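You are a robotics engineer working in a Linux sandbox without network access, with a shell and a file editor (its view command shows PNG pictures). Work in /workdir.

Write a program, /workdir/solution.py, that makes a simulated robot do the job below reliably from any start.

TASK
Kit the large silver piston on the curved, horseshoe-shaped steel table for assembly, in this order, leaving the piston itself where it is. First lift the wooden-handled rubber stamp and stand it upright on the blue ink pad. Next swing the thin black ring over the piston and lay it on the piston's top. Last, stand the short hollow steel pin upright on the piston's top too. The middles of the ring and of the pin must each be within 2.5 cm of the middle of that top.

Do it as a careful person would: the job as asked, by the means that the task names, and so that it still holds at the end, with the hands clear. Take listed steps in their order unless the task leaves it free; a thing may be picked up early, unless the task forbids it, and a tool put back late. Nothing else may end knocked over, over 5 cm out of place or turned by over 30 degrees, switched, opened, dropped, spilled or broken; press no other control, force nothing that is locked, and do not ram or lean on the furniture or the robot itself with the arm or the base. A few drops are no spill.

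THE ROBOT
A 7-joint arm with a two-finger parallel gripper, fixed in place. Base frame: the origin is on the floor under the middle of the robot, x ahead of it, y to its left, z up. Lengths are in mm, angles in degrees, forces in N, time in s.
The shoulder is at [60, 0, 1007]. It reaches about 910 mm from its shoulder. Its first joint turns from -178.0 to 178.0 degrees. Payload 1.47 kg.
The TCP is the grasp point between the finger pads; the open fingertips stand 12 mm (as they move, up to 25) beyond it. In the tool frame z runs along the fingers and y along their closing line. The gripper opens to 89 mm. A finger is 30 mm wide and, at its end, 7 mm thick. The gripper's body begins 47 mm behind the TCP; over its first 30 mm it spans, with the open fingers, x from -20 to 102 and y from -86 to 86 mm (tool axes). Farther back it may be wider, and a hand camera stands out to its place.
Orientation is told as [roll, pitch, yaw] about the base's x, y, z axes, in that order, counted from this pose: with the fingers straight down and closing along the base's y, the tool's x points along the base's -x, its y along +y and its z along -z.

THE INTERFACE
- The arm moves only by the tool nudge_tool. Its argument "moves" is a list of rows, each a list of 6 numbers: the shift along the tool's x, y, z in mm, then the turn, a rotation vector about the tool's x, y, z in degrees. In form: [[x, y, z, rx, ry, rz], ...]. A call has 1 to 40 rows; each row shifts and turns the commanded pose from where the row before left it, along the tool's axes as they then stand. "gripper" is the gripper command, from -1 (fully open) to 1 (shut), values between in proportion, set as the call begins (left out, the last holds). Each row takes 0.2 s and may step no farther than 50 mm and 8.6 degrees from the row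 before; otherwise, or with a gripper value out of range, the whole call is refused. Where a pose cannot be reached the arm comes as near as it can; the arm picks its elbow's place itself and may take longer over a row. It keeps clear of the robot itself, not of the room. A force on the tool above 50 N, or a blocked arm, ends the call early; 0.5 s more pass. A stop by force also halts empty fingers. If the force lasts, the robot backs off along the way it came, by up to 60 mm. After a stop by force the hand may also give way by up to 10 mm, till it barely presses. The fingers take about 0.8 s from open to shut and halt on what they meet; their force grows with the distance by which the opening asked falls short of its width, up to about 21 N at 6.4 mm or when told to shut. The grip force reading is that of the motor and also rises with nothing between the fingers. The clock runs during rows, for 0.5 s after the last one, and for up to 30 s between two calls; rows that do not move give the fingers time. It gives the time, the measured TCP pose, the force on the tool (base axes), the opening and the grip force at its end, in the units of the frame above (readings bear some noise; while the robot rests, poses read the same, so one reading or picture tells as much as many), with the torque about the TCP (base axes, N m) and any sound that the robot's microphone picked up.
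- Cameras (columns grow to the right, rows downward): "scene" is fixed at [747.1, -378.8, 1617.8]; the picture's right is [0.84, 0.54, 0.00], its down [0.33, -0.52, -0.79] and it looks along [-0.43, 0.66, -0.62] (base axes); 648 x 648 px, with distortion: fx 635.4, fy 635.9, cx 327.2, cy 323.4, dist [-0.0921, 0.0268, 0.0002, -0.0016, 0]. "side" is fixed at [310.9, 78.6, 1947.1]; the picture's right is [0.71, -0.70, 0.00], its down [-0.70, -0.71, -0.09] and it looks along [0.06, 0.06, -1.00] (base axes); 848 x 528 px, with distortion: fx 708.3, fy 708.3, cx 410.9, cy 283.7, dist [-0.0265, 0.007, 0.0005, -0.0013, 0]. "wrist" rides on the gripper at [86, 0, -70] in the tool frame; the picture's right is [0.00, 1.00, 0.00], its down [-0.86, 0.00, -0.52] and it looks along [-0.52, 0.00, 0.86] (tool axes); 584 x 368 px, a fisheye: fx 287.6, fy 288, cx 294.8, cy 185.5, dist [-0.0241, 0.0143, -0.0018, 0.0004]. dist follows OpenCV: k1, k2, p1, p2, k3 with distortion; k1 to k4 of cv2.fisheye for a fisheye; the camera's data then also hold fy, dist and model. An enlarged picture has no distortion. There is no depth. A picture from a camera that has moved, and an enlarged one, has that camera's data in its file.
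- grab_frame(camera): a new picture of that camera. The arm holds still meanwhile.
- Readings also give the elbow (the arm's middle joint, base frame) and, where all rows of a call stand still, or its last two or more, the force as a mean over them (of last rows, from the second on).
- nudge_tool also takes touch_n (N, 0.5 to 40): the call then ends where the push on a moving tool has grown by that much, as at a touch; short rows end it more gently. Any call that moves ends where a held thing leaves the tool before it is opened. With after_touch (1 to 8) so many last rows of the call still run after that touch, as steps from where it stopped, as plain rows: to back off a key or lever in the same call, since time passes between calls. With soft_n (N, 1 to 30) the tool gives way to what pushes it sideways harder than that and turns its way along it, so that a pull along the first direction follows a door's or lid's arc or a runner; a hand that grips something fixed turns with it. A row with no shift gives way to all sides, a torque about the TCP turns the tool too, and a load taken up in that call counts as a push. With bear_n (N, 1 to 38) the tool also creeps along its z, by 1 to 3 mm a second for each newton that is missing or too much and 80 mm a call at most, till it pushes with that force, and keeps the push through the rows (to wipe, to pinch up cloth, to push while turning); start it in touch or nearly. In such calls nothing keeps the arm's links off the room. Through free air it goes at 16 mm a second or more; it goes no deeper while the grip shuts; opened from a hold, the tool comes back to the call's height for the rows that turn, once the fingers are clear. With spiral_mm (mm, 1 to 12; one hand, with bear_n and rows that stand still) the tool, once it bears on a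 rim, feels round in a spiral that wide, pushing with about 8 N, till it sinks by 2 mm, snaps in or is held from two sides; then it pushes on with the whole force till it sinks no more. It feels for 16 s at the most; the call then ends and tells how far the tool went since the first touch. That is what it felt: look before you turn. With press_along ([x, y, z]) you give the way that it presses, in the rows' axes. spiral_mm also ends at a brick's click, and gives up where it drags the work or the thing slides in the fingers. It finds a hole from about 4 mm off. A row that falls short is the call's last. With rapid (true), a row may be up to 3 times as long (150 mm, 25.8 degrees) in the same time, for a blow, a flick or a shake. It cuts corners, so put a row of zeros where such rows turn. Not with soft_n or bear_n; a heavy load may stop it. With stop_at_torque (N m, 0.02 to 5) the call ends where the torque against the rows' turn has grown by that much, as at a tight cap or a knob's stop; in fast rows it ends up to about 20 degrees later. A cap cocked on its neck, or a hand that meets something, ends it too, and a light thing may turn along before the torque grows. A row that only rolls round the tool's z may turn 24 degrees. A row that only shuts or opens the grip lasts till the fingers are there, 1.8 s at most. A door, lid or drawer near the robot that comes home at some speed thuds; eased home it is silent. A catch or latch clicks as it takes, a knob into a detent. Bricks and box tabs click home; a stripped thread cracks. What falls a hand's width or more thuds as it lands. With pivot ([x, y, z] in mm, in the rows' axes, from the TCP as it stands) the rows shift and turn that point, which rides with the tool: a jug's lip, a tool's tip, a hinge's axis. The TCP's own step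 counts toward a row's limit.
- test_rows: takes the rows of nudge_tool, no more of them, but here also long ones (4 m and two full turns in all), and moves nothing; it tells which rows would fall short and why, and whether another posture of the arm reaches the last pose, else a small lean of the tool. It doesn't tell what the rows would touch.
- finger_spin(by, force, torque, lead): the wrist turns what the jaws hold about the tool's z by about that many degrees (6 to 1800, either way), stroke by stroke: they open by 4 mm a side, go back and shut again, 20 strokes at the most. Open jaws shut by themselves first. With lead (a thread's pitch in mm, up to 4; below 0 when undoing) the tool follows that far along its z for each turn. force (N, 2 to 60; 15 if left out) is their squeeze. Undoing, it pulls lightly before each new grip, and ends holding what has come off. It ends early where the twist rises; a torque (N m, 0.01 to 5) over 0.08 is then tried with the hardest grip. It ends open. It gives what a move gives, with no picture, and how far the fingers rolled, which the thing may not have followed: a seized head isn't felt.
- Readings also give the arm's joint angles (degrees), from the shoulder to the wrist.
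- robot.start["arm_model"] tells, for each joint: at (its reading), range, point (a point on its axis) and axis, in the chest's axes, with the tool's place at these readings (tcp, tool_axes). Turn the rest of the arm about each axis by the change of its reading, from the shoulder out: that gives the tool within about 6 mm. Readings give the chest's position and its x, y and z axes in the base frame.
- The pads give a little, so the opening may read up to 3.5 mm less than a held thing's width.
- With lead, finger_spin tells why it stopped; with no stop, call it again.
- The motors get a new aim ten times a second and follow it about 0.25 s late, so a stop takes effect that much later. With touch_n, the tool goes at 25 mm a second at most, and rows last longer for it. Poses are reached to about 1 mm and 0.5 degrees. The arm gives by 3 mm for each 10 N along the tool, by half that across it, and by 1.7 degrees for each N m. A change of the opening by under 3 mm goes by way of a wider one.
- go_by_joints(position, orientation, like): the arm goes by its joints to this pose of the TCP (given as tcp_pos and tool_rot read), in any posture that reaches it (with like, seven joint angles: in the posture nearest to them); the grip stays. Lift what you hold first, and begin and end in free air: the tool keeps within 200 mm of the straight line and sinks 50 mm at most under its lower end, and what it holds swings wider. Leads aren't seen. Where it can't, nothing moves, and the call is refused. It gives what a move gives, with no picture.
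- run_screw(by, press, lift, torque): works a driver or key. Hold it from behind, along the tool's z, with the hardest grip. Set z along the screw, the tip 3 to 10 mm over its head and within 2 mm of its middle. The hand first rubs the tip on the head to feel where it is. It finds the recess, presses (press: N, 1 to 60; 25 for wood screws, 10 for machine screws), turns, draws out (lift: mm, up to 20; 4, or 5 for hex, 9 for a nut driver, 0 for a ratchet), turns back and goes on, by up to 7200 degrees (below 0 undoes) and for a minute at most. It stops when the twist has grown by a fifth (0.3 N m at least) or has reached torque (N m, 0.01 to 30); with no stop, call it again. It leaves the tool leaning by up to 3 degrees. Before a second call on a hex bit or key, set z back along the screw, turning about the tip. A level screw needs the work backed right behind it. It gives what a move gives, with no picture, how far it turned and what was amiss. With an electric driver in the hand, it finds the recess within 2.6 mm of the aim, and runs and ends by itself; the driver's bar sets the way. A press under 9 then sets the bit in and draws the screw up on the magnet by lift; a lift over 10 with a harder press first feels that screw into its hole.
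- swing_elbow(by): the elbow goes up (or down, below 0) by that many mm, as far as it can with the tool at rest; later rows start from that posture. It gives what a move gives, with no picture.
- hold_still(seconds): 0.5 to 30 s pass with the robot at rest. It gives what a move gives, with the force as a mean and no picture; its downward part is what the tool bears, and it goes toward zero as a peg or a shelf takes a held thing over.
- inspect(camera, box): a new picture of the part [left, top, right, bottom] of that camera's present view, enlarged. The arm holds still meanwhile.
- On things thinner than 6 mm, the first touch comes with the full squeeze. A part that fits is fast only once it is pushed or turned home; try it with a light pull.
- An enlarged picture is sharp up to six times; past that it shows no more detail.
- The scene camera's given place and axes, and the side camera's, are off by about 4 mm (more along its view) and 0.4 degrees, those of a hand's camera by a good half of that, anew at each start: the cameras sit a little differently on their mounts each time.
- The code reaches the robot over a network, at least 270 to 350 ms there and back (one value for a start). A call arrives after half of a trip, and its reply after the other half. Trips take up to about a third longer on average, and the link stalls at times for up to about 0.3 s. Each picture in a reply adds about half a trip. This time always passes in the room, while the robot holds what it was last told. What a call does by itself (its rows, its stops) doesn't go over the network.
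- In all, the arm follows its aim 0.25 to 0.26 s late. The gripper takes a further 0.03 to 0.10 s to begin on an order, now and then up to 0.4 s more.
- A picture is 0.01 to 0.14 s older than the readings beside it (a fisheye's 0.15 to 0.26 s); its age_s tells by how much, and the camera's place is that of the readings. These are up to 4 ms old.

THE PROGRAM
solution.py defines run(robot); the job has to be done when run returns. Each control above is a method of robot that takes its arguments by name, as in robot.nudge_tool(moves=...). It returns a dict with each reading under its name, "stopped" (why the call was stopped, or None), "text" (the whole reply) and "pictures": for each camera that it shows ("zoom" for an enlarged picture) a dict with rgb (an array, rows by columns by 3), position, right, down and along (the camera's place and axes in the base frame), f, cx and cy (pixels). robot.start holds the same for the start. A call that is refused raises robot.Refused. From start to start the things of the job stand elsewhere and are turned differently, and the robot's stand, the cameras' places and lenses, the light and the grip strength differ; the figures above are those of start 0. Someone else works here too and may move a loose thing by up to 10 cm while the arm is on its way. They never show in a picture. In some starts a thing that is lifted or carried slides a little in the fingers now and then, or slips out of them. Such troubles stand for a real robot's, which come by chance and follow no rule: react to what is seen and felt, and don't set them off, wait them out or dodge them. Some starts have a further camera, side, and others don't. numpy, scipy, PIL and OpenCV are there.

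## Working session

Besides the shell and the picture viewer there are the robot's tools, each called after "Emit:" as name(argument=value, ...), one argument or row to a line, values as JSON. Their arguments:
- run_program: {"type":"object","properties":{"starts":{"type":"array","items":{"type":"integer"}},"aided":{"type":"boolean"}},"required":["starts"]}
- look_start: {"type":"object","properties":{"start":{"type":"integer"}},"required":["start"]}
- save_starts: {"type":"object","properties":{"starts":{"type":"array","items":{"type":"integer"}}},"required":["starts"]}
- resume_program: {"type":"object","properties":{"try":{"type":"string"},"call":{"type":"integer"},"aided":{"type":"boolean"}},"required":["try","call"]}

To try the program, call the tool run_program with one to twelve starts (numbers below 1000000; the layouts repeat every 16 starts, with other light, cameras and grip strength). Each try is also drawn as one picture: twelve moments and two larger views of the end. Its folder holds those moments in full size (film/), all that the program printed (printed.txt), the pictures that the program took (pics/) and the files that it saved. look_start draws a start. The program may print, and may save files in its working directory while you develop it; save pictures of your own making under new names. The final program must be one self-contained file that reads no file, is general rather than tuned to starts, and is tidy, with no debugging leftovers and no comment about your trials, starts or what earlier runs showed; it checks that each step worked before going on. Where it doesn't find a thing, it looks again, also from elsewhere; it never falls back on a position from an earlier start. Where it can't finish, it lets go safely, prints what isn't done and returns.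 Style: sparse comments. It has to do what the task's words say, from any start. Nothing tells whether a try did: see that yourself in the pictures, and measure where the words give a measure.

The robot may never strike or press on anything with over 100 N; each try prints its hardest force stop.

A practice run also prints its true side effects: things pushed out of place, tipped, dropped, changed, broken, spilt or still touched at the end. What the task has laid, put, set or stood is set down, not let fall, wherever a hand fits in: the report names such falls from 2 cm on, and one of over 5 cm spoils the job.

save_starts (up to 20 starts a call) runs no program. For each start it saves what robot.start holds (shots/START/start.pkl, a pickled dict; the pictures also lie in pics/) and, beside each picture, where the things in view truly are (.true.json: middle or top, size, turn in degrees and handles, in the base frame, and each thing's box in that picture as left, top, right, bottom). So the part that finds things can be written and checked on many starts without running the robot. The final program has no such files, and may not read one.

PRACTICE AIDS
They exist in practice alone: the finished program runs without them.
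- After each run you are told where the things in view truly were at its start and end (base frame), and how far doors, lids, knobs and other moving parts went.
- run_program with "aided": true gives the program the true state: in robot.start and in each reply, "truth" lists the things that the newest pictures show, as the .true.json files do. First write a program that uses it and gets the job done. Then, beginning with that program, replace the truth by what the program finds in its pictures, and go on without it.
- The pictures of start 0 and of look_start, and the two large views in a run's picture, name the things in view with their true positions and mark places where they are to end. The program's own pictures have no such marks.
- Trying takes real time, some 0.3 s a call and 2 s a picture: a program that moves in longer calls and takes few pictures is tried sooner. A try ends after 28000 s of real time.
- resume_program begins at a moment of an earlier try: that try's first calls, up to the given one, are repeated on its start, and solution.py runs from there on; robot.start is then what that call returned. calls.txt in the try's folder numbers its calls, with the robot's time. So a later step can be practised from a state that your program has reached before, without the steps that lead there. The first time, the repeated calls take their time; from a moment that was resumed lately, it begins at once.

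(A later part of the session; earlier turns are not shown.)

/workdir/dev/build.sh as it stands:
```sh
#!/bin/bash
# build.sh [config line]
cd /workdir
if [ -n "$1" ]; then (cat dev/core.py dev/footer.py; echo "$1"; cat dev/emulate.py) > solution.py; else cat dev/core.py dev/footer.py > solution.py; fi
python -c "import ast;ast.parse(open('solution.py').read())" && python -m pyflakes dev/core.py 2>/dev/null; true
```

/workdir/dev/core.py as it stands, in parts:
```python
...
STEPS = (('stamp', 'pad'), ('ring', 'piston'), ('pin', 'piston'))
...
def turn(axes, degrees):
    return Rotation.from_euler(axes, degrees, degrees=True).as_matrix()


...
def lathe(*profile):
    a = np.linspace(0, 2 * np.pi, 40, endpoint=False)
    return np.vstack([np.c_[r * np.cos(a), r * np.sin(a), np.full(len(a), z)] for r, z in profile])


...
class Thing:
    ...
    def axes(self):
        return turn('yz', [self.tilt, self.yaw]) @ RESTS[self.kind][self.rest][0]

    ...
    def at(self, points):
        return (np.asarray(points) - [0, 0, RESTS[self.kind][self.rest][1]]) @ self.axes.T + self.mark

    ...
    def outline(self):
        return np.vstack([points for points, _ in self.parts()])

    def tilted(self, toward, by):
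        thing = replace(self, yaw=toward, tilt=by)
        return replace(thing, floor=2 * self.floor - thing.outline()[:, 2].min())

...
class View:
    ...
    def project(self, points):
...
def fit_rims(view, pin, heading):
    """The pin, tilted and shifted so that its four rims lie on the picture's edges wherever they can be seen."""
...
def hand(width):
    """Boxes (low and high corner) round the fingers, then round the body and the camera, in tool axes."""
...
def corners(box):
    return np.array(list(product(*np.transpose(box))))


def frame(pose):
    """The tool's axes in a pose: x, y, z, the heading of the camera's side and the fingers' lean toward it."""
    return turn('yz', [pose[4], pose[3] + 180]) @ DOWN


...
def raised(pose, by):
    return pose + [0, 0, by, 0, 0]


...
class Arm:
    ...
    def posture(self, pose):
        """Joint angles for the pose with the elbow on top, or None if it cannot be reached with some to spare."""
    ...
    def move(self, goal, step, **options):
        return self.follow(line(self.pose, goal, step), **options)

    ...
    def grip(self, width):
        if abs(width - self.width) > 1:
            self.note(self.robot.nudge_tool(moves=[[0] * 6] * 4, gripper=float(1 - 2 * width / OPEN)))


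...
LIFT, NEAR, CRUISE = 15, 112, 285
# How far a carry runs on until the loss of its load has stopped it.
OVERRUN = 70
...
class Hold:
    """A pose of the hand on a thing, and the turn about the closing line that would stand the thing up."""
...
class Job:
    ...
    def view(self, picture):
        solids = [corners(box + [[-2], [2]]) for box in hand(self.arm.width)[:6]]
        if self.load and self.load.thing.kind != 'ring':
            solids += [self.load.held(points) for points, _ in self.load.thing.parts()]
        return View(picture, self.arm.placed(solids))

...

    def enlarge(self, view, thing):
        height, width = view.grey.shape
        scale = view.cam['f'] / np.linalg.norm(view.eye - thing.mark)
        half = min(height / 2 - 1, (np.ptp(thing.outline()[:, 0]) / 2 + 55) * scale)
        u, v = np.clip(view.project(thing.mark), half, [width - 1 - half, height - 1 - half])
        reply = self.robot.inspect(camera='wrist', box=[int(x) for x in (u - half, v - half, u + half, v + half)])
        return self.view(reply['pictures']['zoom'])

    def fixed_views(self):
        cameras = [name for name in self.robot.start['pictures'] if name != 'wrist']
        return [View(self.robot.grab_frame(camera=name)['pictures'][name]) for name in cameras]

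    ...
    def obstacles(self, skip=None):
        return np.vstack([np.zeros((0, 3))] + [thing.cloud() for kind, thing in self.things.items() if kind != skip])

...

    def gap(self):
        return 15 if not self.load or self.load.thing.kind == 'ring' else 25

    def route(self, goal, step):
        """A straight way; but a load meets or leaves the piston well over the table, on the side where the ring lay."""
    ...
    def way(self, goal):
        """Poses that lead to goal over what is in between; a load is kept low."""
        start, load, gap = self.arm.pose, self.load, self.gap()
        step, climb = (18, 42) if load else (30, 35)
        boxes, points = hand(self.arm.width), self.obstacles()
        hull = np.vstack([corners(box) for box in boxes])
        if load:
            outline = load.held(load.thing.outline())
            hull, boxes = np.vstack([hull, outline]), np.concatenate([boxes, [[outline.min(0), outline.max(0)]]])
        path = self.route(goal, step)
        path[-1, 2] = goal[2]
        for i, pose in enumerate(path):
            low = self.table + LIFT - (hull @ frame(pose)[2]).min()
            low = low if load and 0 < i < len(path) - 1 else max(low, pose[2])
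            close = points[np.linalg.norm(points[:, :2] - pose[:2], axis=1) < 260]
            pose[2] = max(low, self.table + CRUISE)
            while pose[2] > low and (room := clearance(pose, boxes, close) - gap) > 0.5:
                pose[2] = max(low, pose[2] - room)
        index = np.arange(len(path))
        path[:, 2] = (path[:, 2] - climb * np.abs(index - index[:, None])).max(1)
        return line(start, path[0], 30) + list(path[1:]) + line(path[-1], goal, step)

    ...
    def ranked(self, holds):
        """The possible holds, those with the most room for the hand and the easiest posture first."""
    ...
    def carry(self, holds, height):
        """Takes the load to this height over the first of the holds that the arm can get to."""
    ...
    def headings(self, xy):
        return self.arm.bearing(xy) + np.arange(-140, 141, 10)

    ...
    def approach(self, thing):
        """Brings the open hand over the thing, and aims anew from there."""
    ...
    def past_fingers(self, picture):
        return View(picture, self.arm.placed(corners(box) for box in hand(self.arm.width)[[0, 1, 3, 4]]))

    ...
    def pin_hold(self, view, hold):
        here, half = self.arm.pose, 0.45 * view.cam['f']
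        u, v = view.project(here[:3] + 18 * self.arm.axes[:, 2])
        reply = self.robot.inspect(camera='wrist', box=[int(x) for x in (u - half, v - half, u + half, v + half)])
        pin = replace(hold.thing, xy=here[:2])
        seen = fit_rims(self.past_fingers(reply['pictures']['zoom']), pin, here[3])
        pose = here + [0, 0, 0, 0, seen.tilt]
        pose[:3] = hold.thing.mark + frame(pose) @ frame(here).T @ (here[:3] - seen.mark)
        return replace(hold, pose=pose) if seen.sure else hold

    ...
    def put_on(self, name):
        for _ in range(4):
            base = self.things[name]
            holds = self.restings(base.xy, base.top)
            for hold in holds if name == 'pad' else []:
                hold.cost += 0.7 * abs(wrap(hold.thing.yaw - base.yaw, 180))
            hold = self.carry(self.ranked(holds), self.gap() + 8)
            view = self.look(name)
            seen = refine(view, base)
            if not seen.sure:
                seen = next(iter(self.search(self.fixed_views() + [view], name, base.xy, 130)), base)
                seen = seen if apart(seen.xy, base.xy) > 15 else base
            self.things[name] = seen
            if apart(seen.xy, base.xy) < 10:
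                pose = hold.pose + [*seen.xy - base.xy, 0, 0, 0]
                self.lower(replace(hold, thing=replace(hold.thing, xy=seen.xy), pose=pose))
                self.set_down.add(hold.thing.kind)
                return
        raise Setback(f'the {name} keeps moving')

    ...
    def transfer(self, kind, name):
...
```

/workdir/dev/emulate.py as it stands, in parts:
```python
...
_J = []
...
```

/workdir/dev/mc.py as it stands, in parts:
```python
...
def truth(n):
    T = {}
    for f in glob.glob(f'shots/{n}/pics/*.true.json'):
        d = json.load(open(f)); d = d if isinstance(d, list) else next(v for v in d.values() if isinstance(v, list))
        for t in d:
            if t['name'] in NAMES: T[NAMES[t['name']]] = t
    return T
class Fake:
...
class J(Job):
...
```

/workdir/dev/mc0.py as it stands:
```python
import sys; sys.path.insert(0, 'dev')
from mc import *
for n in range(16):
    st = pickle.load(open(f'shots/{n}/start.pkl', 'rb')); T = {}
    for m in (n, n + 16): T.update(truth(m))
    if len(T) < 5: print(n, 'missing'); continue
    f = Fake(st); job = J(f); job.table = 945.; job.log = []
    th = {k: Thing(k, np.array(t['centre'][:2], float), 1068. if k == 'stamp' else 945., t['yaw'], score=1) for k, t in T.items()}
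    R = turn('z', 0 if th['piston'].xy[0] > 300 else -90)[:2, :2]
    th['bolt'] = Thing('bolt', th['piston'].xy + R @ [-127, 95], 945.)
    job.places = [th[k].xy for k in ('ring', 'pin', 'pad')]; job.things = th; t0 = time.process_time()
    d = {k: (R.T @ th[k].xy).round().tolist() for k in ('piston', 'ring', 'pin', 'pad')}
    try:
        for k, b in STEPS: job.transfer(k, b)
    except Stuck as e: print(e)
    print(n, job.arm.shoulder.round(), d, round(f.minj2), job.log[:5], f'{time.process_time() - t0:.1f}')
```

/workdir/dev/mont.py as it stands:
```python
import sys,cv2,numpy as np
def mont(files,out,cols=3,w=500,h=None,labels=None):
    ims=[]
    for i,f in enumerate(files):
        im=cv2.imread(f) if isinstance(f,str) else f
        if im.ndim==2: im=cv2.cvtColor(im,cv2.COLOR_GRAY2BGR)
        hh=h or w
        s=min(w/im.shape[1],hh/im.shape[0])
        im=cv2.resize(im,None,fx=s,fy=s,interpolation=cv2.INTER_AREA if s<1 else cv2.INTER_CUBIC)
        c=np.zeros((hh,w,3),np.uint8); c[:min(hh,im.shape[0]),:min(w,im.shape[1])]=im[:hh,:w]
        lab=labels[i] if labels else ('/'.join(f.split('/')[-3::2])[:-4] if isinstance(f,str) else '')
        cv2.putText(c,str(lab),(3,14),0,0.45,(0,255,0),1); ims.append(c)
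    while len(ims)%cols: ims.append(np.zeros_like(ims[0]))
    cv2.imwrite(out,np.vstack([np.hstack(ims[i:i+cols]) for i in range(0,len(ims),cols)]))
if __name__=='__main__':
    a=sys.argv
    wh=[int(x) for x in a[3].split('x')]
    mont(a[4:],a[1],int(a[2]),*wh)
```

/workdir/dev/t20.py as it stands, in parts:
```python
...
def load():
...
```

Emit:
run_program(
  starts=[32,33,34,35,36,37,38,39],
  aided=true,
)

```text
start 32: the program ran to its end; ended at 158 s after 79 calls; force stops 0; side effects: pin is still touched; picture: runs/037_start32/film.png
truly, at the start (base frame, mm): rubber stamp middle [615.0, 105.0, 1103.0], turned 0.0 degrees; ink pad middle [266.0, 219.0, 951.0], turned 29.0 degrees; piston ring middle [447.0, 122.0, 947.0], turned -75.0 degrees; large piston middle [615.0, 105.0, 1007.0], turned 25.0 degrees; piston pin middle [121.0, 239.0, 975.0], turned -107.0 degrees; small piston middle [450.0, -310.0, 932.0], turned -10.0 degrees; small piston middle [565.0, -315.0, 932.0], turned -3.0 degrees; parts scale middle [250.0, -380.0, 909.0], turned 0.0 degrees; small piston middle [680.0, -310.0, 932.0], turned 4.0 degrees; parts scale tare button middle [305.0, -466.0, 919.0], slid to -0.0 (shut 0.0, open 2.0)
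truly, at the end (base frame, mm): rubber stamp middle [265.0, 222.0, 993.0], turned 178.0 degrees; ink pad middle [266.0, 219.0, 951.0], turned 29.0 degrees; piston ring middle [615.0, 107.0, 1071.0], turned -91.0 degrees; large piston middle [615.0, 105.0, 1007.0], turned 25.0 degrees; piston pin middle [391.0, 158.0, 975.0], turned -103.0 degrees
truly, parts that move: parts scale tare button slides from 0 (shut) to 2 (open) mm: -0 at the start, -0 to -0 on the way, -0 at the end
[slide 32] Not done: the pin on the piston (380 is not a number from 0 to 368).
The hand could not be drawn clear (381 is not a number from 0 to 368).
cpu 27 put_on:380 is not a number from 0 to 368'; put_on_table:381 is not a number from 0 to 368'

start 33: the program ran to its end; ended at 169 s after 78 calls; force stops 0; side effects: pin is still touched; picture: runs/037_start33/film.png
truly, at the start (base frame, mm): rubber stamp middle [615.0, 105.0, 1103.0], turned 0.0 degrees; ink pad middle [94.0, 329.0, 951.0], turned 62.0 degrees; piston ring middle [393.0, 108.0, 947.0], turned 43.0 degrees; large piston middle [615.0, 105.0, 1007.0], turned 25.0 degrees; piston pin middle [207.0, 218.0, 975.0], turned -175.0 degrees
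truly, at the end (base frame, mm): rubber stamp middle [92.0, 328.0, 993.0], turned -147.0 degrees; ink pad middle [94.0, 329.0, 951.0], turned 62.0 degrees; piston ring middle [613.0, 106.0, 1071.0], turned 52.0 degrees; large piston middle [615.0, 105.0, 1007.0], turned 25.0 degrees; piston pin middle [374.0, 155.0, 975.0], turned 134.0 degrees
[slide 21] Not done: the pin on the piston (379 is not a number from 0 to 368).
The hand could not be drawn clear (380 is not a number from 0 to 368).
cpu 29 put_on:379 is not a number from 0 to 368'; put_on_table:380 is not a number from 0 to 368'

start 34: the program ran to its end; ended at 188 s after 96 calls; force stops 0; side effects: pin is still touched; picture: runs/037_start34/film.png
truly, at the start (base frame, mm): rubber stamp middle [665.0, 105.0, 1103.0], turned 0.0 degrees; ink pad middle [330.0, 249.0, 951.0], turned 126.0 degrees; piston ring middle [460.0, 142.0, 947.0], turned -141.0 degrees; large piston middle [665.0, 105.0, 1007.0], turned 25.0 degrees; piston pin middle [175.0, 310.0, 975.0], turned -85.0 degrees
truly, at the end (base frame, mm): rubber stamp middle [330.0, 246.0, 993.0], turned -47.0 degrees; ink pad middle [330.0, 249.0, 951.0], turned 126.0 degrees; piston ring middle [667.0, 103.0, 1071.0], turned -118.0 degrees; large piston middle [665.0, 105.0, 1007.0], turned 25.0 degrees; piston pin middle [439.0, 167.0, 975.0], turned -98.0 degrees
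[slide 17] Not done: the pin on the piston (380 is not a number from 0 to 368).
The hand could not be drawn clear (381 is not a number from 0 to 368).
cpu 29 put_on: 12: the held thing left the tool;; put_on:380 is not a number from 0 to 368'; put_on_table:381 is not a number from 0 to 368'

start 35: the program ran to its end; ended at 152 s after 77 calls; force stops 0; side effects: pin tipped; pin is still touched; picture: runs/037_start35/film.png
truly, at the start (base frame, mm): rubber stamp middle [665.0, 105.0, 1103.0], turned 0.0 degrees; ink pad middle [229.0, 262.0, 951.0], turned -46.0 degrees; piston ring middle [442.0, 178.0, 947.0], turned 130.0 degrees; large piston middle [665.0, 105.0, 1007.0], turned 25.0 degrees; piston pin middle [376.0, 290.0, 975.0], turned 31.0 degrees
truly, at the end (base frame, mm): rubber stamp middle [229.0, 259.0, 993.0], turned -42.0 degrees; ink pad middle [229.0, 263.0, 951.0], turned -46.0 degrees; piston ring middle [673.0, 109.0, 1071.0], turned 159.0 degrees; large piston middle [665.0, 105.0, 1007.0], turned 25.0 degrees; piston pin middle [422.0, 226.0, 969.0], turned 9.0 degrees
[slide 25] Not done: the pin on the piston (381 is not a number from 0 to 368).
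The hand could not be drawn clear (381 is not a number from 0 to 368).
cpu 26 put_on:381 is not a number from 0 to 368'; put_on_table:381 is not a number from 0 to 368'

start 36: the program ran to its end; ended at 156 s after 78 calls; force stops 0; side effects: pin is still touched; picture: runs/037_start36/film.png
truly, at the start (base frame, mm): rubber stamp middle [665.0, 105.0, 1103.0], turned 0.0 degrees; ink pad middle [178.0, 308.0, 951.0], turned -136.0 degrees; piston ring middle [506.0, 84.0, 947.0], turned 48.0 degrees; large piston middle [665.0, 105.0, 1007.0], turned 25.0 degrees; piston pin middle [357.0, 242.0, 975.0], turned 6.0 degrees
truly, at the end (base frame, mm): rubber stamp middle [176.0, 307.0, 993.0], turned -160.0 degrees; ink pad middle [178.0, 308.0, 951.0], turned -136.0 degrees; piston ring middle [668.0, 108.0, 1071.0], turned 24.0 degrees; large piston middle [665.0, 105.0, 1007.0], turned 25.0 degrees; piston pin middle [423.0, 171.0, 975.0], turned -8.0 degrees
[slide 29] Not done: the pin on the piston (379 is not a number from 0 to 368).
The hand could not be drawn clear (379 is not a number from 0 to 368).
cpu 27 put_on:379 is not a number from 0 to 368'; put_on_table:379 is not a number from 0 to 368'

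start 37: the program ran to its end; ended at 165 s after 81 calls; force stops 0; side effects: pin is still touched; picture: runs/037_start37/film.png
truly, at the start (base frame, mm): rubber stamp middle [665.0, 105.0, 1103.0], turned 0.0 degrees; ink pad middle [176.0, 357.0, 951.0], turned 158.0 degrees; piston ring middle [416.0, 172.0, 947.0], turned -76.0 degrees; large piston middle [665.0, 105.0, 1007.0], turned 25.0 degrees; piston pin middle [153.0, 254.0, 975.0], turned 40.0 degrees; small piston middle [500.0, -310.0, 932.0], turned -10.0 degrees; parts scale middle [300.0, -380.0, 909.0], turned 0.0 degrees; small piston middle [615.0, -315.0, 932.0], turned -3.0 degrees
truly, at the end (base frame, mm): rubber stamp middle [176.0, 359.0, 993.0], turned -18.0 degrees; ink pad middle [176.0, 357.0, 951.0], turned 158.0 degrees; piston ring middle [668.0, 112.0, 1071.0], turned -110.0 degrees; large piston middle [665.0, 105.0, 1007.0], turned 25.0 degrees; piston pin middle [408.0, 201.0, 975.0], turned 97.0 degrees
[slide 22] Not done: the pin on the piston (380 is not a number from 0 to 368).
The hand could not be drawn clear (381 is not a number from 0 to 368).
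cpu 25 put_on: 4: the held thing left the tool; ; put_on:380 is not a number from 0 to 368'; put_on_table:381 is not a number from 0 to 368'

start 38: the program ran to its end; ended at 156 s after 77 calls; force stops 0; side effects: pin is still touched; picture: runs/037_start38/film.png
truly, at the start (base frame, mm): rubber stamp middle [615.0, 105.0, 1103.0], turned 0.0 degrees; ink pad middle [155.0, 302.0, 951.0], turned 51.0 degrees; piston ring middle [383.0, 142.0, 947.0], turned -10.0 degrees; large piston middle [615.0, 105.0, 1007.0], turned 25.0 degrees; piston pin middle [240.0, 339.0, 975.0], turned -109.0 degrees; small piston middle [450.0, -310.0, 932.0], turned -10.0 degrees; small piston middle [565.0, -315.0, 932.0], turned -3.0 degrees
truly, at the end (base frame, mm): rubber stamp middle [154.0, 301.0, 993.0], turned -158.0 degrees; ink pad middle [155.0, 302.0, 951.0], turned 51.0 degrees; piston ring middle [652.0, 100.0, 1072.0], turned -19.0 degrees; large piston middle [615.0, 105.0, 1007.0], turned 25.0 degrees; piston pin middle [355.0, 195.0, 977.0], turned -135.0 degrees
[slide 31] Not done: the pin on the piston (383 is not a number from 0 to 368).
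The hand could not be drawn clear (384 is not a number from 0 to 368).
cpu 26 put_on:383 is not a number from 0 to 368'; put_on_table:384 is not a number from 0 to 368'

start 39: the program ran to its end; ended at 154 s after 76 calls; force stops 0; side effects: pin is still touched; picture: runs/037_start39/film.png
truly, at the start (base frame, mm): rubber stamp middle [615.0, 105.0, 1103.0], turned 0.0 degrees; ink pad middle [100.0, 351.0, 951.0], turned -6.0 degrees; piston ring middle [426.0, 178.0, 947.0], turned -114.0 degrees; large piston middle [615.0, 105.0, 1007.0], turned 25.0 degrees; piston pin middle [320.0, 294.0, 975.0], turned -109.0 degrees
truly, at the end (base frame, mm): rubber stamp middle [101.0, 351.0, 993.0], turned -8.0 degrees; ink pad middle [100.0, 351.0, 951.0], turned -6.0 degrees; piston ring middle [618.0, 106.0, 1071.0], turned -127.0 degrees; large piston middle [615.0, 105.0, 1007.0], turned 25.0 degrees; piston pin middle [374.0, 232.0, 975.0], turned -120.0 degrees
[slide 26] Not done: the pin on the piston (381 is not a number from 0 to 368).
The hand could not be drawn clear (381 is not a number from 0 to 368).
cpu 28 put_on:381 is not a number from 0 to 368'; put_on_table:381 is not a number from 0 to 368'
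```

```bash
cd /workdir && python - <<'EOF'
s = open('dev/core.py').read()
def sub(old, new):
    global s
    assert s.count(old) == 1, old
    s = s.replace(old, new)
i, j = s.index("    def enlarge(self, view, thing):"), s.index("    def fixed_views(self):")
s = s[:i] + '''    def zoom(self, view, point, reach):
        height, width = view.grey.shape
        half = min(height / 2 - 1, reach * view.cam['f'] / np.linalg.norm(view.eye - point))
        u, v = np.clip(view.project(point), half, [width - 1 - half, height - 1 - half])
        reply = self.robot.inspect(camera='wrist', box=[int(x) for x in (u - half, v - half, u + half, v + half)])
        return reply['pictures']['zoom']

    def enlarge(self, view, thing):
        return self.view(self.zoom(view, thing.mark, np.ptp(thing.outline()[:, 0]) / 2 + 55))

''' + s[j:]
sub('''        here, half = self.arm.pose, 0.45 * view.cam['f']
        u, v = view.project(here[:3] + 18 * self.arm.axes[:, 2])
        reply = self.robot.inspect(camera='wrist', box=[int(x) for x in (u - half, v - half, u + half, v + half)])
        pin = replace(hold.thing, xy=here[:2])
        seen = fit_rims(self.past_fingers(reply['pictures']['zoom']), pin, here[3])
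''', '''        here = self.arm.pose
        close = self.past_fingers(self.zoom(view, here[:3] + 22 * self.arm.axes[:, 2], 56))
        seen = fit_rims(close, replace(hold.thing, xy=here[:2]), here[3])
''')
sub('''    def gap(self):
        return 15 if not self.load or self.load.thing.kind == 'ring' else 25

''', '''    def margins(self):
        return MARGINS[self.load.thing.kind if self.load else None]

''')
sub("start, load, gap = self.arm.pose, self.load, self.gap()", "start, load, (gap, sag) = self.arm.pose, self.load, self.margins()")
sub("boxes, points = hand(self.arm.width), self.obstacles()\n", "boxes, points = hand(self.arm.width), self.obstacles() + [0, 0, sag]\n")
sub("hold = self.carry(self.ranked(holds), self.gap() + 8)", "hold = self.carry(self.ranked(holds), sum(self.margins()) + 8)")
sub("# How far a carry runs on", "# By load: the gap to keep from other things, and the further height in case it slides down in the fingers.\nMARGINS = {None: (15, 0), 'ring': (15, 0), 'stamp': (25, 0), 'pin': (25, 12)}\n# How far a carry runs on")
open('dev/core.py', 'w').write(s)
EOF
grep -n "gap()" dev/*.py | grep -v "core_v\|final_v"; timeout 200 python dev/mc0.py | cut -d'}' -f2; dev/build.sh "_SEED=3; _KINDS=[]; _PINS=(14,34)"
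```

```text
 -43 ['G12/0.0/28', 'G0/0.0/7', 'G24/0.0/22'] 3.0
 -40 ['G12/0.0/28', 'G0/0.0/7', 'G12/0.0/22'] 3.4
 -37 ['G12/0.0/28', 'G0/0.0/7', 'G12/0.0/22'] 3.7
 -40 ['G12/0.0/28', 'G0/0.0/7', 'G12/0.0/22'] 3.6
 -30 ['G12/0.0/28', 'G0/0.0/7', 'G12/0.0/22'] 4.0
 -33 ['G12/0.0/28', 'G0/0.0/7', 'G12/0.0/22'] 3.6
 -34 ['G12/0.0/28', 'G0/0.0/7', 'G12/0.0/22'] 3.4
 -42 ['G12/0.0/28', 'G0/0.0/7', 'G12/0.0/22'] 2.7
 -28 ['G12/0.0/28', 'G0/0.0/7', 'G24/0.0/22'] 3.7
 -33 ['G12/0.0/28', 'G0/0.0/7', 'G12/0.0/22'] 3.5
 -43 ['G12/0.0/28', 'G0/0.0/7', 'G24/0.0/22'] 3.8
 -40 ['G12/0.0/28', 'G0/0.0/7', 'G24/0.0/22'] 3.6
 -33 ['G12/0.0/28', 'G0/0.0/7', 'G12/0.0/22'] 4.1
 -43 ['G12/0.0/28', 'G0/0.0/7', 'G12/0.0/22'] 4.1
 -42 ['G12/0.0/28', 'G0/0.0/7', 'G24/0.0/22'] 4.3
 -42 ['G12/0.0/28', 'G0/0.0/7', 'G12/0.0/22'] 3.2
```

Emit:
run_program(
  starts=[32,33,35,36,38,39],
  aided=true,
)

```text
start 32: the program ran to its end; ended at 213 s after 104 calls; force stops 0; side effects: none; picture: runs/038_start32/film.png
truly, at the start (base frame, mm): rubber stamp middle [615.0, 105.0, 1103.0], turned 0.0 degrees; ink pad middle [266.0, 219.0, 951.0], turned 29.0 degrees; piston ring middle [447.0, 122.0, 947.0], turned -75.0 degrees; large piston middle [615.0, 105.0, 1007.0], turned 25.0 degrees; piston pin middle [121.0, 239.0, 975.0], turned -107.0 degrees; small piston middle [450.0, -310.0, 932.0], turned -10.0 degrees; small piston middle [565.0, -315.0, 932.0], turned -3.0 degrees; parts scale middle [250.0, -380.0, 909.0], turned 0.0 degrees; small piston middle [680.0, -310.0, 932.0], turned 4.0 degrees; parts scale tare button middle [305.0, -466.0, 919.0], slid to -0.0 (shut 0.0, open 2.0)
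truly, at the end (base frame, mm): rubber stamp middle [265.0, 222.0, 993.0], turned 177.0 degrees; ink pad middle [266.0, 219.0, 951.0], turned 29.0 degrees; piston ring middle [614.0, 107.0, 1071.0], turned -82.0 degrees; large piston middle [615.0, 105.0, 1007.0], turned 25.0 degrees; piston pin middle [615.0, 109.0, 1097.0], turned -118.0 degrees
truly, parts that move: parts scale tare button slides from 0 (shut) to 2 (open) mm: -0 at the start, -0 to -0 on the way, -0 at the end
[slide 32] T 0 s1.12 true 1; P 0 s1.18 true 0; cpu 30 put_on:there is no way to set the load do

start 33: the program ran to its end; ended at 225 s after 109 calls; force stops 0; side effects: none; picture: runs/038_start33/film.png
truly, at the start (base frame, mm): rubber stamp middle [615.0, 105.0, 1103.0], turned 0.0 degrees; ink pad middle [94.0, 329.0, 951.0], turned 62.0 degrees; piston ring middle [393.0, 108.0, 947.0], turned 43.0 degrees; large piston middle [615.0, 105.0, 1007.0], turned 25.0 degrees; piston pin middle [207.0, 218.0, 975.0], turned -175.0 degrees
truly, at the end (base frame, mm): rubber stamp middle [92.0, 329.0, 993.0], turned -146.0 degrees; ink pad middle [94.0, 329.0, 951.0], turned 62.0 degrees; piston ring middle [613.0, 107.0, 1071.0], turned 49.0 degrees; large piston middle [615.0, 105.0, 1007.0], turned 25.0 degrees; piston pin middle [614.0, 107.0, 1097.0], turned -52.0 degrees
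[slide 21] P 0 s1.24 true 0; T 0 s1.32 true 0; P -3 s1.02 true 1; cpu 31 put_on:the pin has slid in the fingers')

start 35: the program ran to its end; ended at 207 s after 107 calls; force stops 0; side effects: none; picture: runs/038_start35/film.png
truly, at the start (base frame, mm): rubber stamp middle [665.0, 105.0, 1103.0], turned 0.0 degrees; ink pad middle [229.0, 262.0, 951.0], turned -46.0 degrees; piston ring middle [442.0, 178.0, 947.0], turned 130.0 degrees; large piston middle [665.0, 105.0, 1007.0], turned 25.0 degrees; piston pin middle [376.0, 290.0, 975.0], turned 31.0 degrees
truly, at the end (base frame, mm): rubber stamp middle [229.0, 261.0, 993.0], turned -42.0 degrees; ink pad middle [229.0, 262.0, 951.0], turned -46.0 degrees; piston ring middle [671.0, 108.0, 1071.0], turned 158.0 degrees; large piston middle [665.0, 105.0, 1007.0], turned 25.0 degrees; piston pin middle [663.0, 108.0, 1097.0], turned -45.0 degrees
[slide 25] P 0 s1.20 true 0; T 0 s1.40 true 0; P -3 s1.30 true 1; cpu 30 put_on:the pin has slid in the fingers')

start 36: the program ran to its end; ended at 214 s after 108 calls; force stops 0; side effects: none; picture: runs/038_start36/film.png
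truly, at the start (base frame, mm): rubber stamp middle [665.0, 105.0, 1103.0], turned 0.0 degrees; ink pad middle [178.0, 308.0, 951.0], turned -136.0 degrees; piston ring middle [506.0, 84.0, 947.0], turned 48.0 degrees; large piston middle [665.0, 105.0, 1007.0], turned 25.0 degrees; piston pin middle [357.0, 242.0, 975.0], turned 6.0 degrees
truly, at the end (base frame, mm): rubber stamp middle [177.0, 307.0, 993.0], turned -161.0 degrees; ink pad middle [178.0, 308.0, 951.0], turned -136.0 degrees; piston ring middle [662.0, 105.0, 1071.0], turned 26.0 degrees; large piston middle [665.0, 105.0, 1007.0], turned 25.0 degrees; piston pin middle [665.0, 105.0, 1097.0], turned -64.0 degrees
[slide 29] P 0 s1.27 true 1; T 3 s1.42 true 1; P -3 s1.05 true 0; cpu 30 put_on:the pin has slid in the fingers')

start 38: the program ran to its end; ended at 218 s after 108 calls; force stops 0; side effects: none; picture: runs/038_start38/film.png
truly, at the start (base frame, mm): rubber stamp middle [615.0, 105.0, 1103.0], turned 0.0 degrees; ink pad middle [155.0, 302.0, 951.0], turned 51.0 degrees; piston ring middle [383.0, 142.0, 947.0], turned -10.0 degrees; large piston middle [615.0, 105.0, 1007.0], turned 25.0 degrees; piston pin middle [240.0, 339.0, 975.0], turned -109.0 degrees; small piston middle [450.0, -310.0, 932.0], turned -10.0 degrees; small piston middle [565.0, -315.0, 932.0], turned -3.0 degrees
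truly, at the end (base frame, mm): rubber stamp middle [152.0, 304.0, 993.0], turned -157.0 degrees; ink pad middle [155.0, 302.0, 951.0], turned 51.0 degrees; piston ring middle [620.0, 103.0, 1071.0], turned -26.0 degrees; large piston middle [615.0, 105.0, 1007.0], turned 25.0 degrees; piston pin middle [613.0, 100.0, 1097.0], turned 161.0 degrees
[slide 31] P 3 s1.38 true 1; T 3 s1.38 true 1; P 0 s0.92 true 0; cpu 30 put_on:the pin has slid in the fingers')

start 39: the program ran to its end; ended at 211 s after 106 calls; force stops 0; side effects: none; picture: runs/038_start39/film.png
truly, at the start (base frame, mm): rubber stamp middle [615.0, 105.0, 1103.0], turned 0.0 degrees; ink pad middle [100.0, 351.0, 951.0], turned -6.0 degrees; piston ring middle [426.0, 178.0, 947.0], turned -114.0 degrees; large piston middle [615.0, 105.0, 1007.0], turned 25.0 degrees; piston pin middle [320.0, 294.0, 975.0], turned -109.0 degrees
truly, at the end (base frame, mm): rubber stamp middle [99.0, 350.0, 993.0], turned -7.0 degrees; ink pad middle [100.0, 351.0, 951.0], turned -6.0 degrees; piston ring middle [617.0, 106.0, 1071.0], turned -124.0 degrees; large piston middle [615.0, 105.0, 1007.0], turned 25.0 degrees; piston pin middle [615.0, 105.0, 1097.0], turned 174.0 degrees
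[slide 26] P 0 s1.31 true 1; T 0 s1.26 true 1; P -3 s1.18 true 0; cpu 31 put_on:the pin has slid in the fingers')
```

```bash
cd /workdir && python dev/log.py 038_start32 60 80 pin | cut -c1-175 | head -36; echo; python dev/log.py 038_start35 63 72 pin | cut -c1-150 | head -20
```

```text
#60 n16 [117,237,1235] [-0,23,136] F-0 w36.4/0 j[123,-24,-18,93,-24,130,140]
fly_over H[118,237,991,-43,24]w22sw0
#61 n4 g-0 [117,237,1235] [-0,23,136] F-0 w52.4/0 j[123,-24,-18,93,-24,130,140]
#62 n8 [119,236,1059] [0,24,136] F-0 w52.4/0 j[122,-36,-21,131,-24,105,150]
refine <pin up 121,241 z949 yaw0 s0.82>
#64 n1 [120,242,1060] [0,23,136] F0 w52.4/0 j[122,-35,-21,130,-24,104,149]
#65 n8 T4 [122,240,1025] [0,24,136] F-0 w52.4/0 j[122,-36,-23,136,-25,99,150]
#66 n4 g1 [121,240,1025] [-0,24,136] F0 w21.9/28 j[122,-36,-23,136,-25,99,150]
TRUE piston pin [122,240,975] yaw -107 tilt 2 rel [0,-0,-50]
#67 n4 [121,240,1040] [-0,23,136] F-0 w21.9/27 j[122,-36,-22,133,-25,101,150]
TRUE piston pin [121,240,990] yaw -107 tilt 2 rel [-0,-0,-50]
> put_on(piston)
!! put_on(piston) Setback('there is no way to set the load down')
> put_on_table()
#68 n3 [121,243,1019] [-0,24,136] F17 w21.6/27 j[122,-35,-23,136,-26,98,151]
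TRUE piston pin [123,243,975] yaw -102 tilt 0 rel [1,-0,-44]
carry H[121,240,991,-44,24]w22sw0
#69 n1 [121,242,1019] [-0,23,135] F14 w21.6/27 j[122,-36,-23,136,-26,98,151]
#70 n20 T2 [121,242,1019] [-0,23,135] F0 w21.6/28 j[122,-36,-23,136,-25,98,151] | row 2: the force on the tool changed by as much as was aske
#74 n4 g-0 [121,242,1019] [-0,23,135] F0 w52.2/0 j[122,-36,-23,136,-25,98,151]
#75 n5 [122,241,1067] [0,23,135] F0 w52.2/0 j[122,-35,-21,128,-24,105,149]
#76 n4 g-0 [122,241,1067] [0,23,135] F-0 w82.0/0 j[122,-35,-21,128,-24,105,149]
> find(pin)
#77 n9 [143,324,1234] [0,23,135] F-0 w82.0/0 j[121,-8,-27,79,-22,124,130]
#78 fly [142,324,1234] [0,12,-104] F0 w82.0/0 j[73,-29,2,103,1,94,-1]
refine <pin up 120,241 z949 yaw-0 s0.92>
confirm <pin up 121,240 z949 yaw-0 s1.00>) = <pin up 120,241 z949 yaw-0 s0.92>
> pick(<pin up 120,241 z949 yaw-0 s0.92>)

#63 n1 [377,290,1058] [0,11,-137] F0 w52.0/0 j[42,-19,1,124,0,63,0]
#64 n9 T4 [378,291,1013] [0,11,-137] F0 w52.0/0 j[41,-18,1,131,0,55,0]
#65 n4 g1 [378,291,1014] [0,11,-137] F0 w21.6/27 j[41,-18,1,131,0,55,0]
#66 n4 [377,290,1029] [-0,12,-137] F0 w21.6/27 j[41,-19,1,129,1,57,-1]
TRUE piston pin [376,290,990] yaw 31 tilt 1 rel [-1,-0,-39]
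> put_on(piston)
#67 n23 [666,105,1156] [0,11,-170] F-1 w21.6/27 j[17,23,-12,59,5,86,-2]
TRUE piston pin [664,105,1115] yaw -3 tilt 0 rel [-2,-0,-41]
carry H[666,106,1111,9,12]w22sw0
#69 n1 [666,105,1155] [0,11,-170] F-1 w21.6/28 j[17,23,-12,59,5,86,-2]
#70 n29 T2 [666,106,1137] [0,12,-170] F0 w21.6/27 j[18,21,-12,65,4,82,-2] | row 12: the force on the tool changed by as much as was ask
TRUE piston pin [665,106,1097] yaw -3 tilt 0 rel [-1,0,-40]
```

```bash
cd /workdir && cat > dev/t24.py <<'EOF'
import sys; sys.path.insert(0, 'dev')
from mc import *
_f = Arm.follow
def f2(self, poses, **o):
    if job.load and job.load.thing.kind == 'pin' and len(poses) > 9 and not o: print(n, [int(p[2] - 987) for p in poses])
    return _f(self, poses, **o)
Arm.follow = f2
for n in (0, 1, 2, 3, 4, 6, 7, 12):
    st = pickle.load(open(f'shots/{n}/start.pkl', 'rb')); T = {}
    for m in (n, n + 16): T.update(truth(m))
    f = Fake(st); job = J(f); job.table = 945.; job.log = []
    th = {k: Thing(k, np.array(t['centre'][:2], float), 1068. if k == 'stamp' else 945., t['yaw'], score=1) for k, t in T.items()}
    R = turn('z', 0 if th['piston'].xy[0] > 300 else -90)[:2, :2]
    th['bolt'] = Thing('bolt', th['piston'].xy + R @ [-127, 95], 945.)
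    job.places = [th[k].xy for k in ('ring', 'pin', 'pad')]; job.things = th
    for k, b in STEPS: job.transfer(k, b)
EOF
python dev/t24.py
```

```text
0 [14, 14, 19, 27, 29, 29, 50, 55, 72, 103, 117, 121, 121, 119, 115, 112, 108, 100, 58, 33, 20, 14, 14, 14, 14, 14, 14, 14, 14, 14, 27, 51, 93, 135, 151, 159, 167, 169, 169, 169, 169, 167]
1 [15, 15, 15, 15, 15, 14, 14, 14, 14, 14, 14, 14, 14, 14, 14, 33, 49, 53, 68, 110, 152, 159, 163, 166, 166, 166, 167, 167]
2 [15, 15, 15, 15, 37, 46, 83, 112, 117, 120, 122, 120, 105, 75, 54, 15, 15, 15, 15, 15, 44, 51, 54, 69, 111, 153, 159, 163, 166, 166, 166, 168, 168]
3 [15, 15, 15, 15, 15, 15, 15, 15, 15, 43, 48, 51, 56, 69, 111, 153, 160, 164, 166, 166, 166, 168, 168]
4 [15, 15, 15, 15, 15, 15, 15, 15, 15, 15, 15, 42, 48, 53, 68, 110, 152, 159, 163, 166, 166, 166, 168, 168]
6 [22, 15, 15, 15, 15, 15, 15, 15, 15, 15, 15, 15, 15, 15, 15, 15, 47, 51, 54, 69, 111, 153, 160, 163, 166, 166, 166, 168, 168]
7 [15, 15, 15, 15, 15, 15, 15, 15, 33, 46, 49, 51, 56, 69, 111, 153, 160, 164, 166, 166, 166, 168, 168]
12 [15, 15, 14, 14, 14, 14, 14, 14, 14, 14, 14, 14, 14, 14, 14, 14, 14, 14, 14, 14, 14, 14, 14, 14, 45, 50, 51, 55, 69, 111, 153, 160, 163, 166, 166, 166, 167, 167]
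```

```bash
cd /workdir && cat >> dev/emulate.py <<'EOF'

if globals().get('_PTILT'):
    Job.approach = _approach
    def _pick4(self, thing):
        rng, arm = _J[1], self.arm
        if thing.kind != 'pin' or _N[0]: return _pick(self, thing)
        _N[0] = 1
        lean, tilt = rng.choice([12, 24]), rng.choice([1, 1, 1, -1]) * rng.uniform(*_PTILT)
        for tilt in (tilt, 0.7 * tilt, -0.7 * abs(tilt)):
            holds = [Hold(thing, np.array([*thing.at([0, 0, 62]), h, lean + tilt]), 22, 52) for h in self.headings(thing.xy)]
            holds = [h for h in holds if arm.posture(h.pose - [0, 0, -15, 0, tilt]) is not None]
            if holds and self.ranked(holds): break
        grasps, self.grasps = self.grasps, lambda thing: holds
        try: hold = self.approach(thing)
        finally: self.grasps = grasps
        pose = hold.pose.copy(); hold = replace(hold, pose=np.r_[hold.thing.at([0, 0, 42]), pose[3], lean])
        pose[:3] = hold.thing.mark - frame(pose) @ [rng.uniform(-3, 3), 0, rng.uniform(-2, 14)]
        arm.move(raised(pose, 40), 8); arm.move(pose, 5, touch_n=4); arm.grip(0)
        del self.things['pin']
        self.load = hold
        arm.move(raised(pose, 20), 5); arm.move(np.r_[arm.pose[:4], hold.pose[4]], 6)
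        print(f'[askew {tilt:.0f} lean {lean}]', end=' ')
    Job.pick = _pick4
EOF
dev/build.sh "_SEED=4; _KINDS=[]; _PINS=(14,34); _PTILT=(15,42)"
```

```text
(no output)
```

Emit:
run_program(
  starts=[33,35,36,39,40,44,45,46],
  aided=true,
)

```text
start 33: the program ran to its end; ended at 373 s after 177 calls; force stops 0; side effects: pin tipped; picture: runs/039_start33/film.png
truly, at the start (base frame, mm): rubber stamp middle [615.0, 105.0, 1103.0], turned 0.0 degrees; ink pad middle [94.0, 329.0, 951.0], turned 62.0 degrees; piston ring middle [393.0, 108.0, 947.0], turned 43.0 degrees; large piston middle [615.0, 105.0, 1007.0], turned 25.0 degrees; piston pin middle [207.0, 218.0, 975.0], turned -175.0 degrees
truly, at the end (base frame, mm): rubber stamp middle [93.0, 331.0, 993.0], turned -146.0 degrees; ink pad middle [94.0, 329.0, 951.0], turned 62.0 degrees; piston ring middle [619.0, 110.0, 1071.0], turned 52.0 degrees; large piston middle [615.0, 105.0, 1007.0], turned 25.0 degrees; piston pin middle [611.0, 106.0, 1097.0], turned 40.0 degrees
[askew 25 lean 24] P 18 s0.77 true 60; T 42 s1.20 true 42; P 45 s1.03 true 179; P -3 s1.00 true 180; cpu 45 put_on:the pin has slid in the fingers'); put_on_table:there is no way to set the load do; put_on:the pin has slid in the fingers'); put_on_table:the pin met nothing to rest on')

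start 35: the program ran to its end; ended at 214 s after 109 calls; force stops 0; side effects: none; picture: runs/039_start35/film.png
truly, at the start (base frame, mm): rubber stamp middle [665.0, 105.0, 1103.0], turned 0.0 degrees; ink pad middle [229.0, 262.0, 951.0], turned -46.0 degrees; piston ring middle [442.0, 178.0, 947.0], turned 130.0 degrees; large piston middle [665.0, 105.0, 1007.0], turned 25.0 degrees; piston pin middle [376.0, 290.0, 975.0], turned 31.0 degrees
truly, at the end (base frame, mm): rubber stamp middle [227.0, 257.0, 993.0], turned -42.0 degrees; ink pad middle [229.0, 262.0, 951.0], turned -46.0 degrees; piston ring middle [666.0, 104.0, 1071.0], turned 156.0 degrees; large piston middle [665.0, 105.0, 1007.0], turned 25.0 degrees; piston pin middle [666.0, 105.0, 1097.0], turned -63.0 degrees
[askew -22 lean 24] P -48 s0.78 true 52; T -3 s1.31 true 4; P -3 s1.14 true 0; cpu 30 put_on:the pin has slid in the fingers')

start 36: the program ran to its end; ended at 261 s after 128 calls; force stops 0; side effects: pin tipped; picture: runs/039_start36/film.png
truly, at the start (base frame, mm): rubber stamp middle [665.0, 105.0, 1103.0], turned 0.0 degrees; ink pad middle [178.0, 308.0, 951.0], turned -136.0 degrees; piston ring middle [506.0, 84.0, 947.0], turned 48.0 degrees; large piston middle [665.0, 105.0, 1007.0], turned 25.0 degrees; piston pin middle [357.0, 242.0, 975.0], turned 6.0 degrees
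truly, at the end (base frame, mm): rubber stamp middle [176.0, 308.0, 993.0], turned -161.0 degrees; ink pad middle [178.0, 308.0, 951.0], turned -136.0 degrees; piston ring middle [662.0, 101.0, 1071.0], turned 21.0 degrees; large piston middle [665.0, 105.0, 1007.0], turned 25.0 degrees; piston pin middle [665.0, 106.0, 1097.0], turned 100.0 degrees
[askew 26 lean 12] P -48 s1.26 true 30; P -3 s1.12 true 180; cpu 34 put_on:the pin has slid in the fingers'); put_on_table:the pin met nothing to rest on')

start 39: the program ran to its end; ended at 221 s after 110 calls; force stops 0; side effects: none; picture: runs/039_start39/film.png
truly, at the start (base frame, mm): rubber stamp middle [615.0, 105.0, 1103.0], turned 0.0 degrees; ink pad middle [100.0, 351.0, 951.0], turned -6.0 degrees; piston ring middle [426.0, 178.0, 947.0], turned -114.0 degrees; large piston middle [615.0, 105.0, 1007.0], turned 25.0 degrees; piston pin middle [320.0, 294.0, 975.0], turned -109.0 degrees
truly, at the end (base frame, mm): rubber stamp middle [99.0, 351.0, 993.0], turned -7.0 degrees; ink pad middle [100.0, 351.0, 951.0], turned -6.0 degrees; piston ring middle [618.0, 105.0, 1071.0], turned -125.0 degrees; large piston middle [615.0, 105.0, 1007.0], turned 25.0 degrees; piston pin middle [614.0, 107.0, 1097.0], turned -151.0 degrees
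[askew 22 lean 24] P 24 s1.06 true 26; T 0 s1.47 true 2; P -3 s1.23 true 0; cpu 32 put_on:the pin has slid in the fingers')

start 40: the program ran to its end; ended at 218 s after 110 calls; force stops 0; side effects: none; picture: runs/039_start40/film.png
truly, at the start (base frame, mm): rubber stamp middle [665.0, 105.0, 1103.0], turned 0.0 degrees; ink pad middle [243.0, 305.0, 951.0], turned 127.0 degrees; piston ring middle [399.0, 232.0, 947.0], turned 132.0 degrees; large piston middle [665.0, 105.0, 1007.0], turned 25.0 degrees; piston pin middle [509.0, 54.0, 975.0], turned -11.0 degrees; gauge plunger middle [40.0, -340.0, 1122.0], slid to -0.0 (shut 0.0, open 28.0); small piston middle [500.0, -310.0, 932.0], turned -10.0 degrees; height gauge middle [40.0, -300.0, 1025.0], turned 0.0 degrees; parts scale middle [300.0, -380.0, 909.0], turned 0.0 degrees
truly, at the end (base frame, mm): rubber stamp middle [247.0, 305.0, 993.0], turned -51.0 degrees; ink pad middle [243.0, 306.0, 951.0], turned 127.0 degrees; piston ring middle [664.0, 108.0, 1071.0], turned 88.0 degrees; large piston middle [665.0, 105.0, 1007.0], turned 25.0 degrees; piston pin middle [666.0, 107.0, 1097.0], turned -6.0 degrees
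truly, parts that move: gauge plunger slides from 0 (shut) to 28 (open) mm: -0 at the start, -0 to -0 on the way, -0 at the end
[askew 17 lean 12] P 18 s1.23 true 17; T 0 s1.40 true 1; P 0 s1.01 true 1; cpu 29 put_on:the pin has slid in the fingers')

start 44: the program ran to its end; ended at 328 s after 155 calls; force stops 0; side effects: none; picture: runs/039_start44/film.png
truly, at the start (base frame, mm): rubber stamp middle [665.0, 105.0, 1103.0], turned 0.0 degrees; ink pad middle [260.0, 240.0, 951.0], turned -160.0 degrees; piston ring middle [473.0, 142.0, 947.0], turned 24.0 degrees; large piston middle [665.0, 105.0, 1007.0], turned 25.0 degrees; piston pin middle [295.0, 142.0, 975.0], turned 119.0 degrees; gauge plunger middle [40.0, -340.0, 1122.0], slid to -0.0 (shut 0.0, open 28.0)
truly, at the end (base frame, mm): rubber stamp middle [261.0, 239.0, 993.0], turned -40.0 degrees; ink pad middle [260.0, 240.0, 951.0], turned -160.0 degrees; piston ring middle [672.0, 107.0, 1071.0], turned 45.0 degrees; large piston middle [665.0, 105.0, 1007.0], turned 25.0 degrees; piston pin middle [662.0, 105.0, 1097.0], turned 26.0 degrees
truly, parts that move: gauge plunger slides from 0 (shut) to 28 (open) mm: -0 at the start, -0 to -0 on the way, -0 at the end
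[askew -21 lean 24] P -45 s1.01 true 49; T -3 s1.33 true 4; P 48 s1.04 true 0; P -3 s1.07 true 0; cpu 38 put_on:the pin has slid in the fingers'); put_on:the pin has slid in the fingers'); put_on_table:the pin met nothing to rest on')

start 45: the program ran to its end; ended at 230 s after 110 calls; force stops 0; side effects: none; picture: runs/039_start45/film.png
truly, at the start (base frame, mm): rubber stamp middle [665.0, 105.0, 1103.0], turned 0.0 degrees; ink pad middle [167.0, 271.0, 951.0], turned 110.0 degrees; piston ring middle [289.0, 235.0, 947.0], turned 16.0 degrees; large piston middle [665.0, 105.0, 1007.0], turned 25.0 degrees; piston pin middle [406.0, 129.0, 975.0], turned -110.0 degrees
truly, at the end (base frame, mm): rubber stamp middle [166.0, 267.0, 993.0], turned -81.0 degrees; ink pad middle [167.0, 271.0, 951.0], turned 110.0 degrees; piston ring middle [666.0, 107.0, 1071.0], turned 2.0 degrees; large piston middle [665.0, 105.0, 1007.0], turned 25.0 degrees; piston pin middle [666.0, 108.0, 1097.0], turned -125.0 degrees
[askew 30 lean 24] P 39 s1.11 true 39; T 0 s1.58 true 0; P -3 s1.11 true 1; cpu 34 put_on:the pin has slid in the fingers')

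start 46: the program ran to its end; ended at 240 s after 114 calls; force stops 0; side effects: none; picture: runs/039_start46/film.png
truly, at the start (base frame, mm): rubber stamp middle [105.0, -615.0, 1103.0], turned -90.0 degrees; ink pad middle [248.0, -229.0, 951.0], turned -22.0 degrees; piston ring middle [124.0, -361.0, 947.0], turned -38.0 degrees; large piston middle [105.0, -615.0, 1007.0], turned -65.0 degrees; piston pin middle [263.0, -122.0, 975.0], turned 80.0 degrees
truly, at the end (base frame, mm): rubber stamp middle [249.0, -231.0, 993.0], turned 166.0 degrees; ink pad middle [250.0, -228.0, 951.0], turned -22.0 degrees; piston ring middle [100.0, -621.0, 1071.0], turned -17.0 degrees; large piston middle [105.0, -615.0, 1007.0], turned -65.0 degrees; piston pin middle [106.0, -613.0, 1097.0], turned 40.0 degrees
[askew 29 lean 24] P 48 s1.37 true 48; T -21 s1.45 true 15; P 0 s1.15 true 0; cpu 31 put_on:the pin has slid in the fingers')
```

```bash
cd /workdir && cat > dev/t25.py <<'EOF'
import sys, glob, pickle; sys.path.insert(0,'/workdir/dev')
from core import *
from mont import mont
def load2():
    for f in sorted(glob.glob('/workdir/runs/*/pins2.pkl')):
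        for i, d in enumerate(pickle.load(open(f, 'rb'))):
            if not d['truth']: continue
            t = d['truth'][0]; c = np.array(t['centre'], float)
            d['name'] = f.split('/')[-2][1:3] + '_' + f.split('start')[-1].split('/')[0] + f'/{i}'
            tilt = min(t['tilt'], 180 - t['tilt']); opts = []
            for sg in (1, -1):
                th = Thing('pin', np.zeros(2), 0.).tilted(d['pose'][3], sg * tilt)
                off = c - th.at([0, 0, 30]); th.xy = off[:2]; th.floor += off[2]
                loc = (th.at([0, 0, 54]) - d['pose'][:3]) @ d['axes']
                opts.append((abs(loc[0]), sg * tilt, th, loc))
            _, d['true'], d['th'], d['loc'] = min(opts, key=lambda o: o[0])
            hid = [corners(b) @ d['axes'].T + d['pose'][:3] for b in hand(d['width'])[[0, 1, 3, 4]]]
            d['zview'] = View(d['zoom'], hid); d['on'] = 'P' if d['floor'] > 1000 else 'T'
            yield d
if __name__ == '__main__':
    ims, labels = [], []
    for d in load2():
        v = d['zview']; s = fit_rims(v, Thing('pin', d['xy'], d['floor']), d['pose'][3])
        if abs(s.tilt - d['true']) < 5: continue
        im = np.asarray(d['zoom']['rgb'])[..., ::-1].copy()
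        for th, col in ((s, (0, 0, 255)), (d['th'], (0, 255, 0))):
            for q in v.project(th.at(lathe((10.6, 60), (10.6, 0))))[::2].astype(int): cv2.circle(im, tuple(map(int, q)), 1, col, -1)
        ims.append(im[60:, 130:-130]); labels.append(f"{d['name']} L{d['pose'][4]:.0f} t{d['true']:.0f} s{s.tilt} {s.score:.2f}")
    mont(ims[:12], '/workdir/view/pins.png', 6, 300, 480, labels)
EOF
python dev/t25.py
```

```text
(no output)
```

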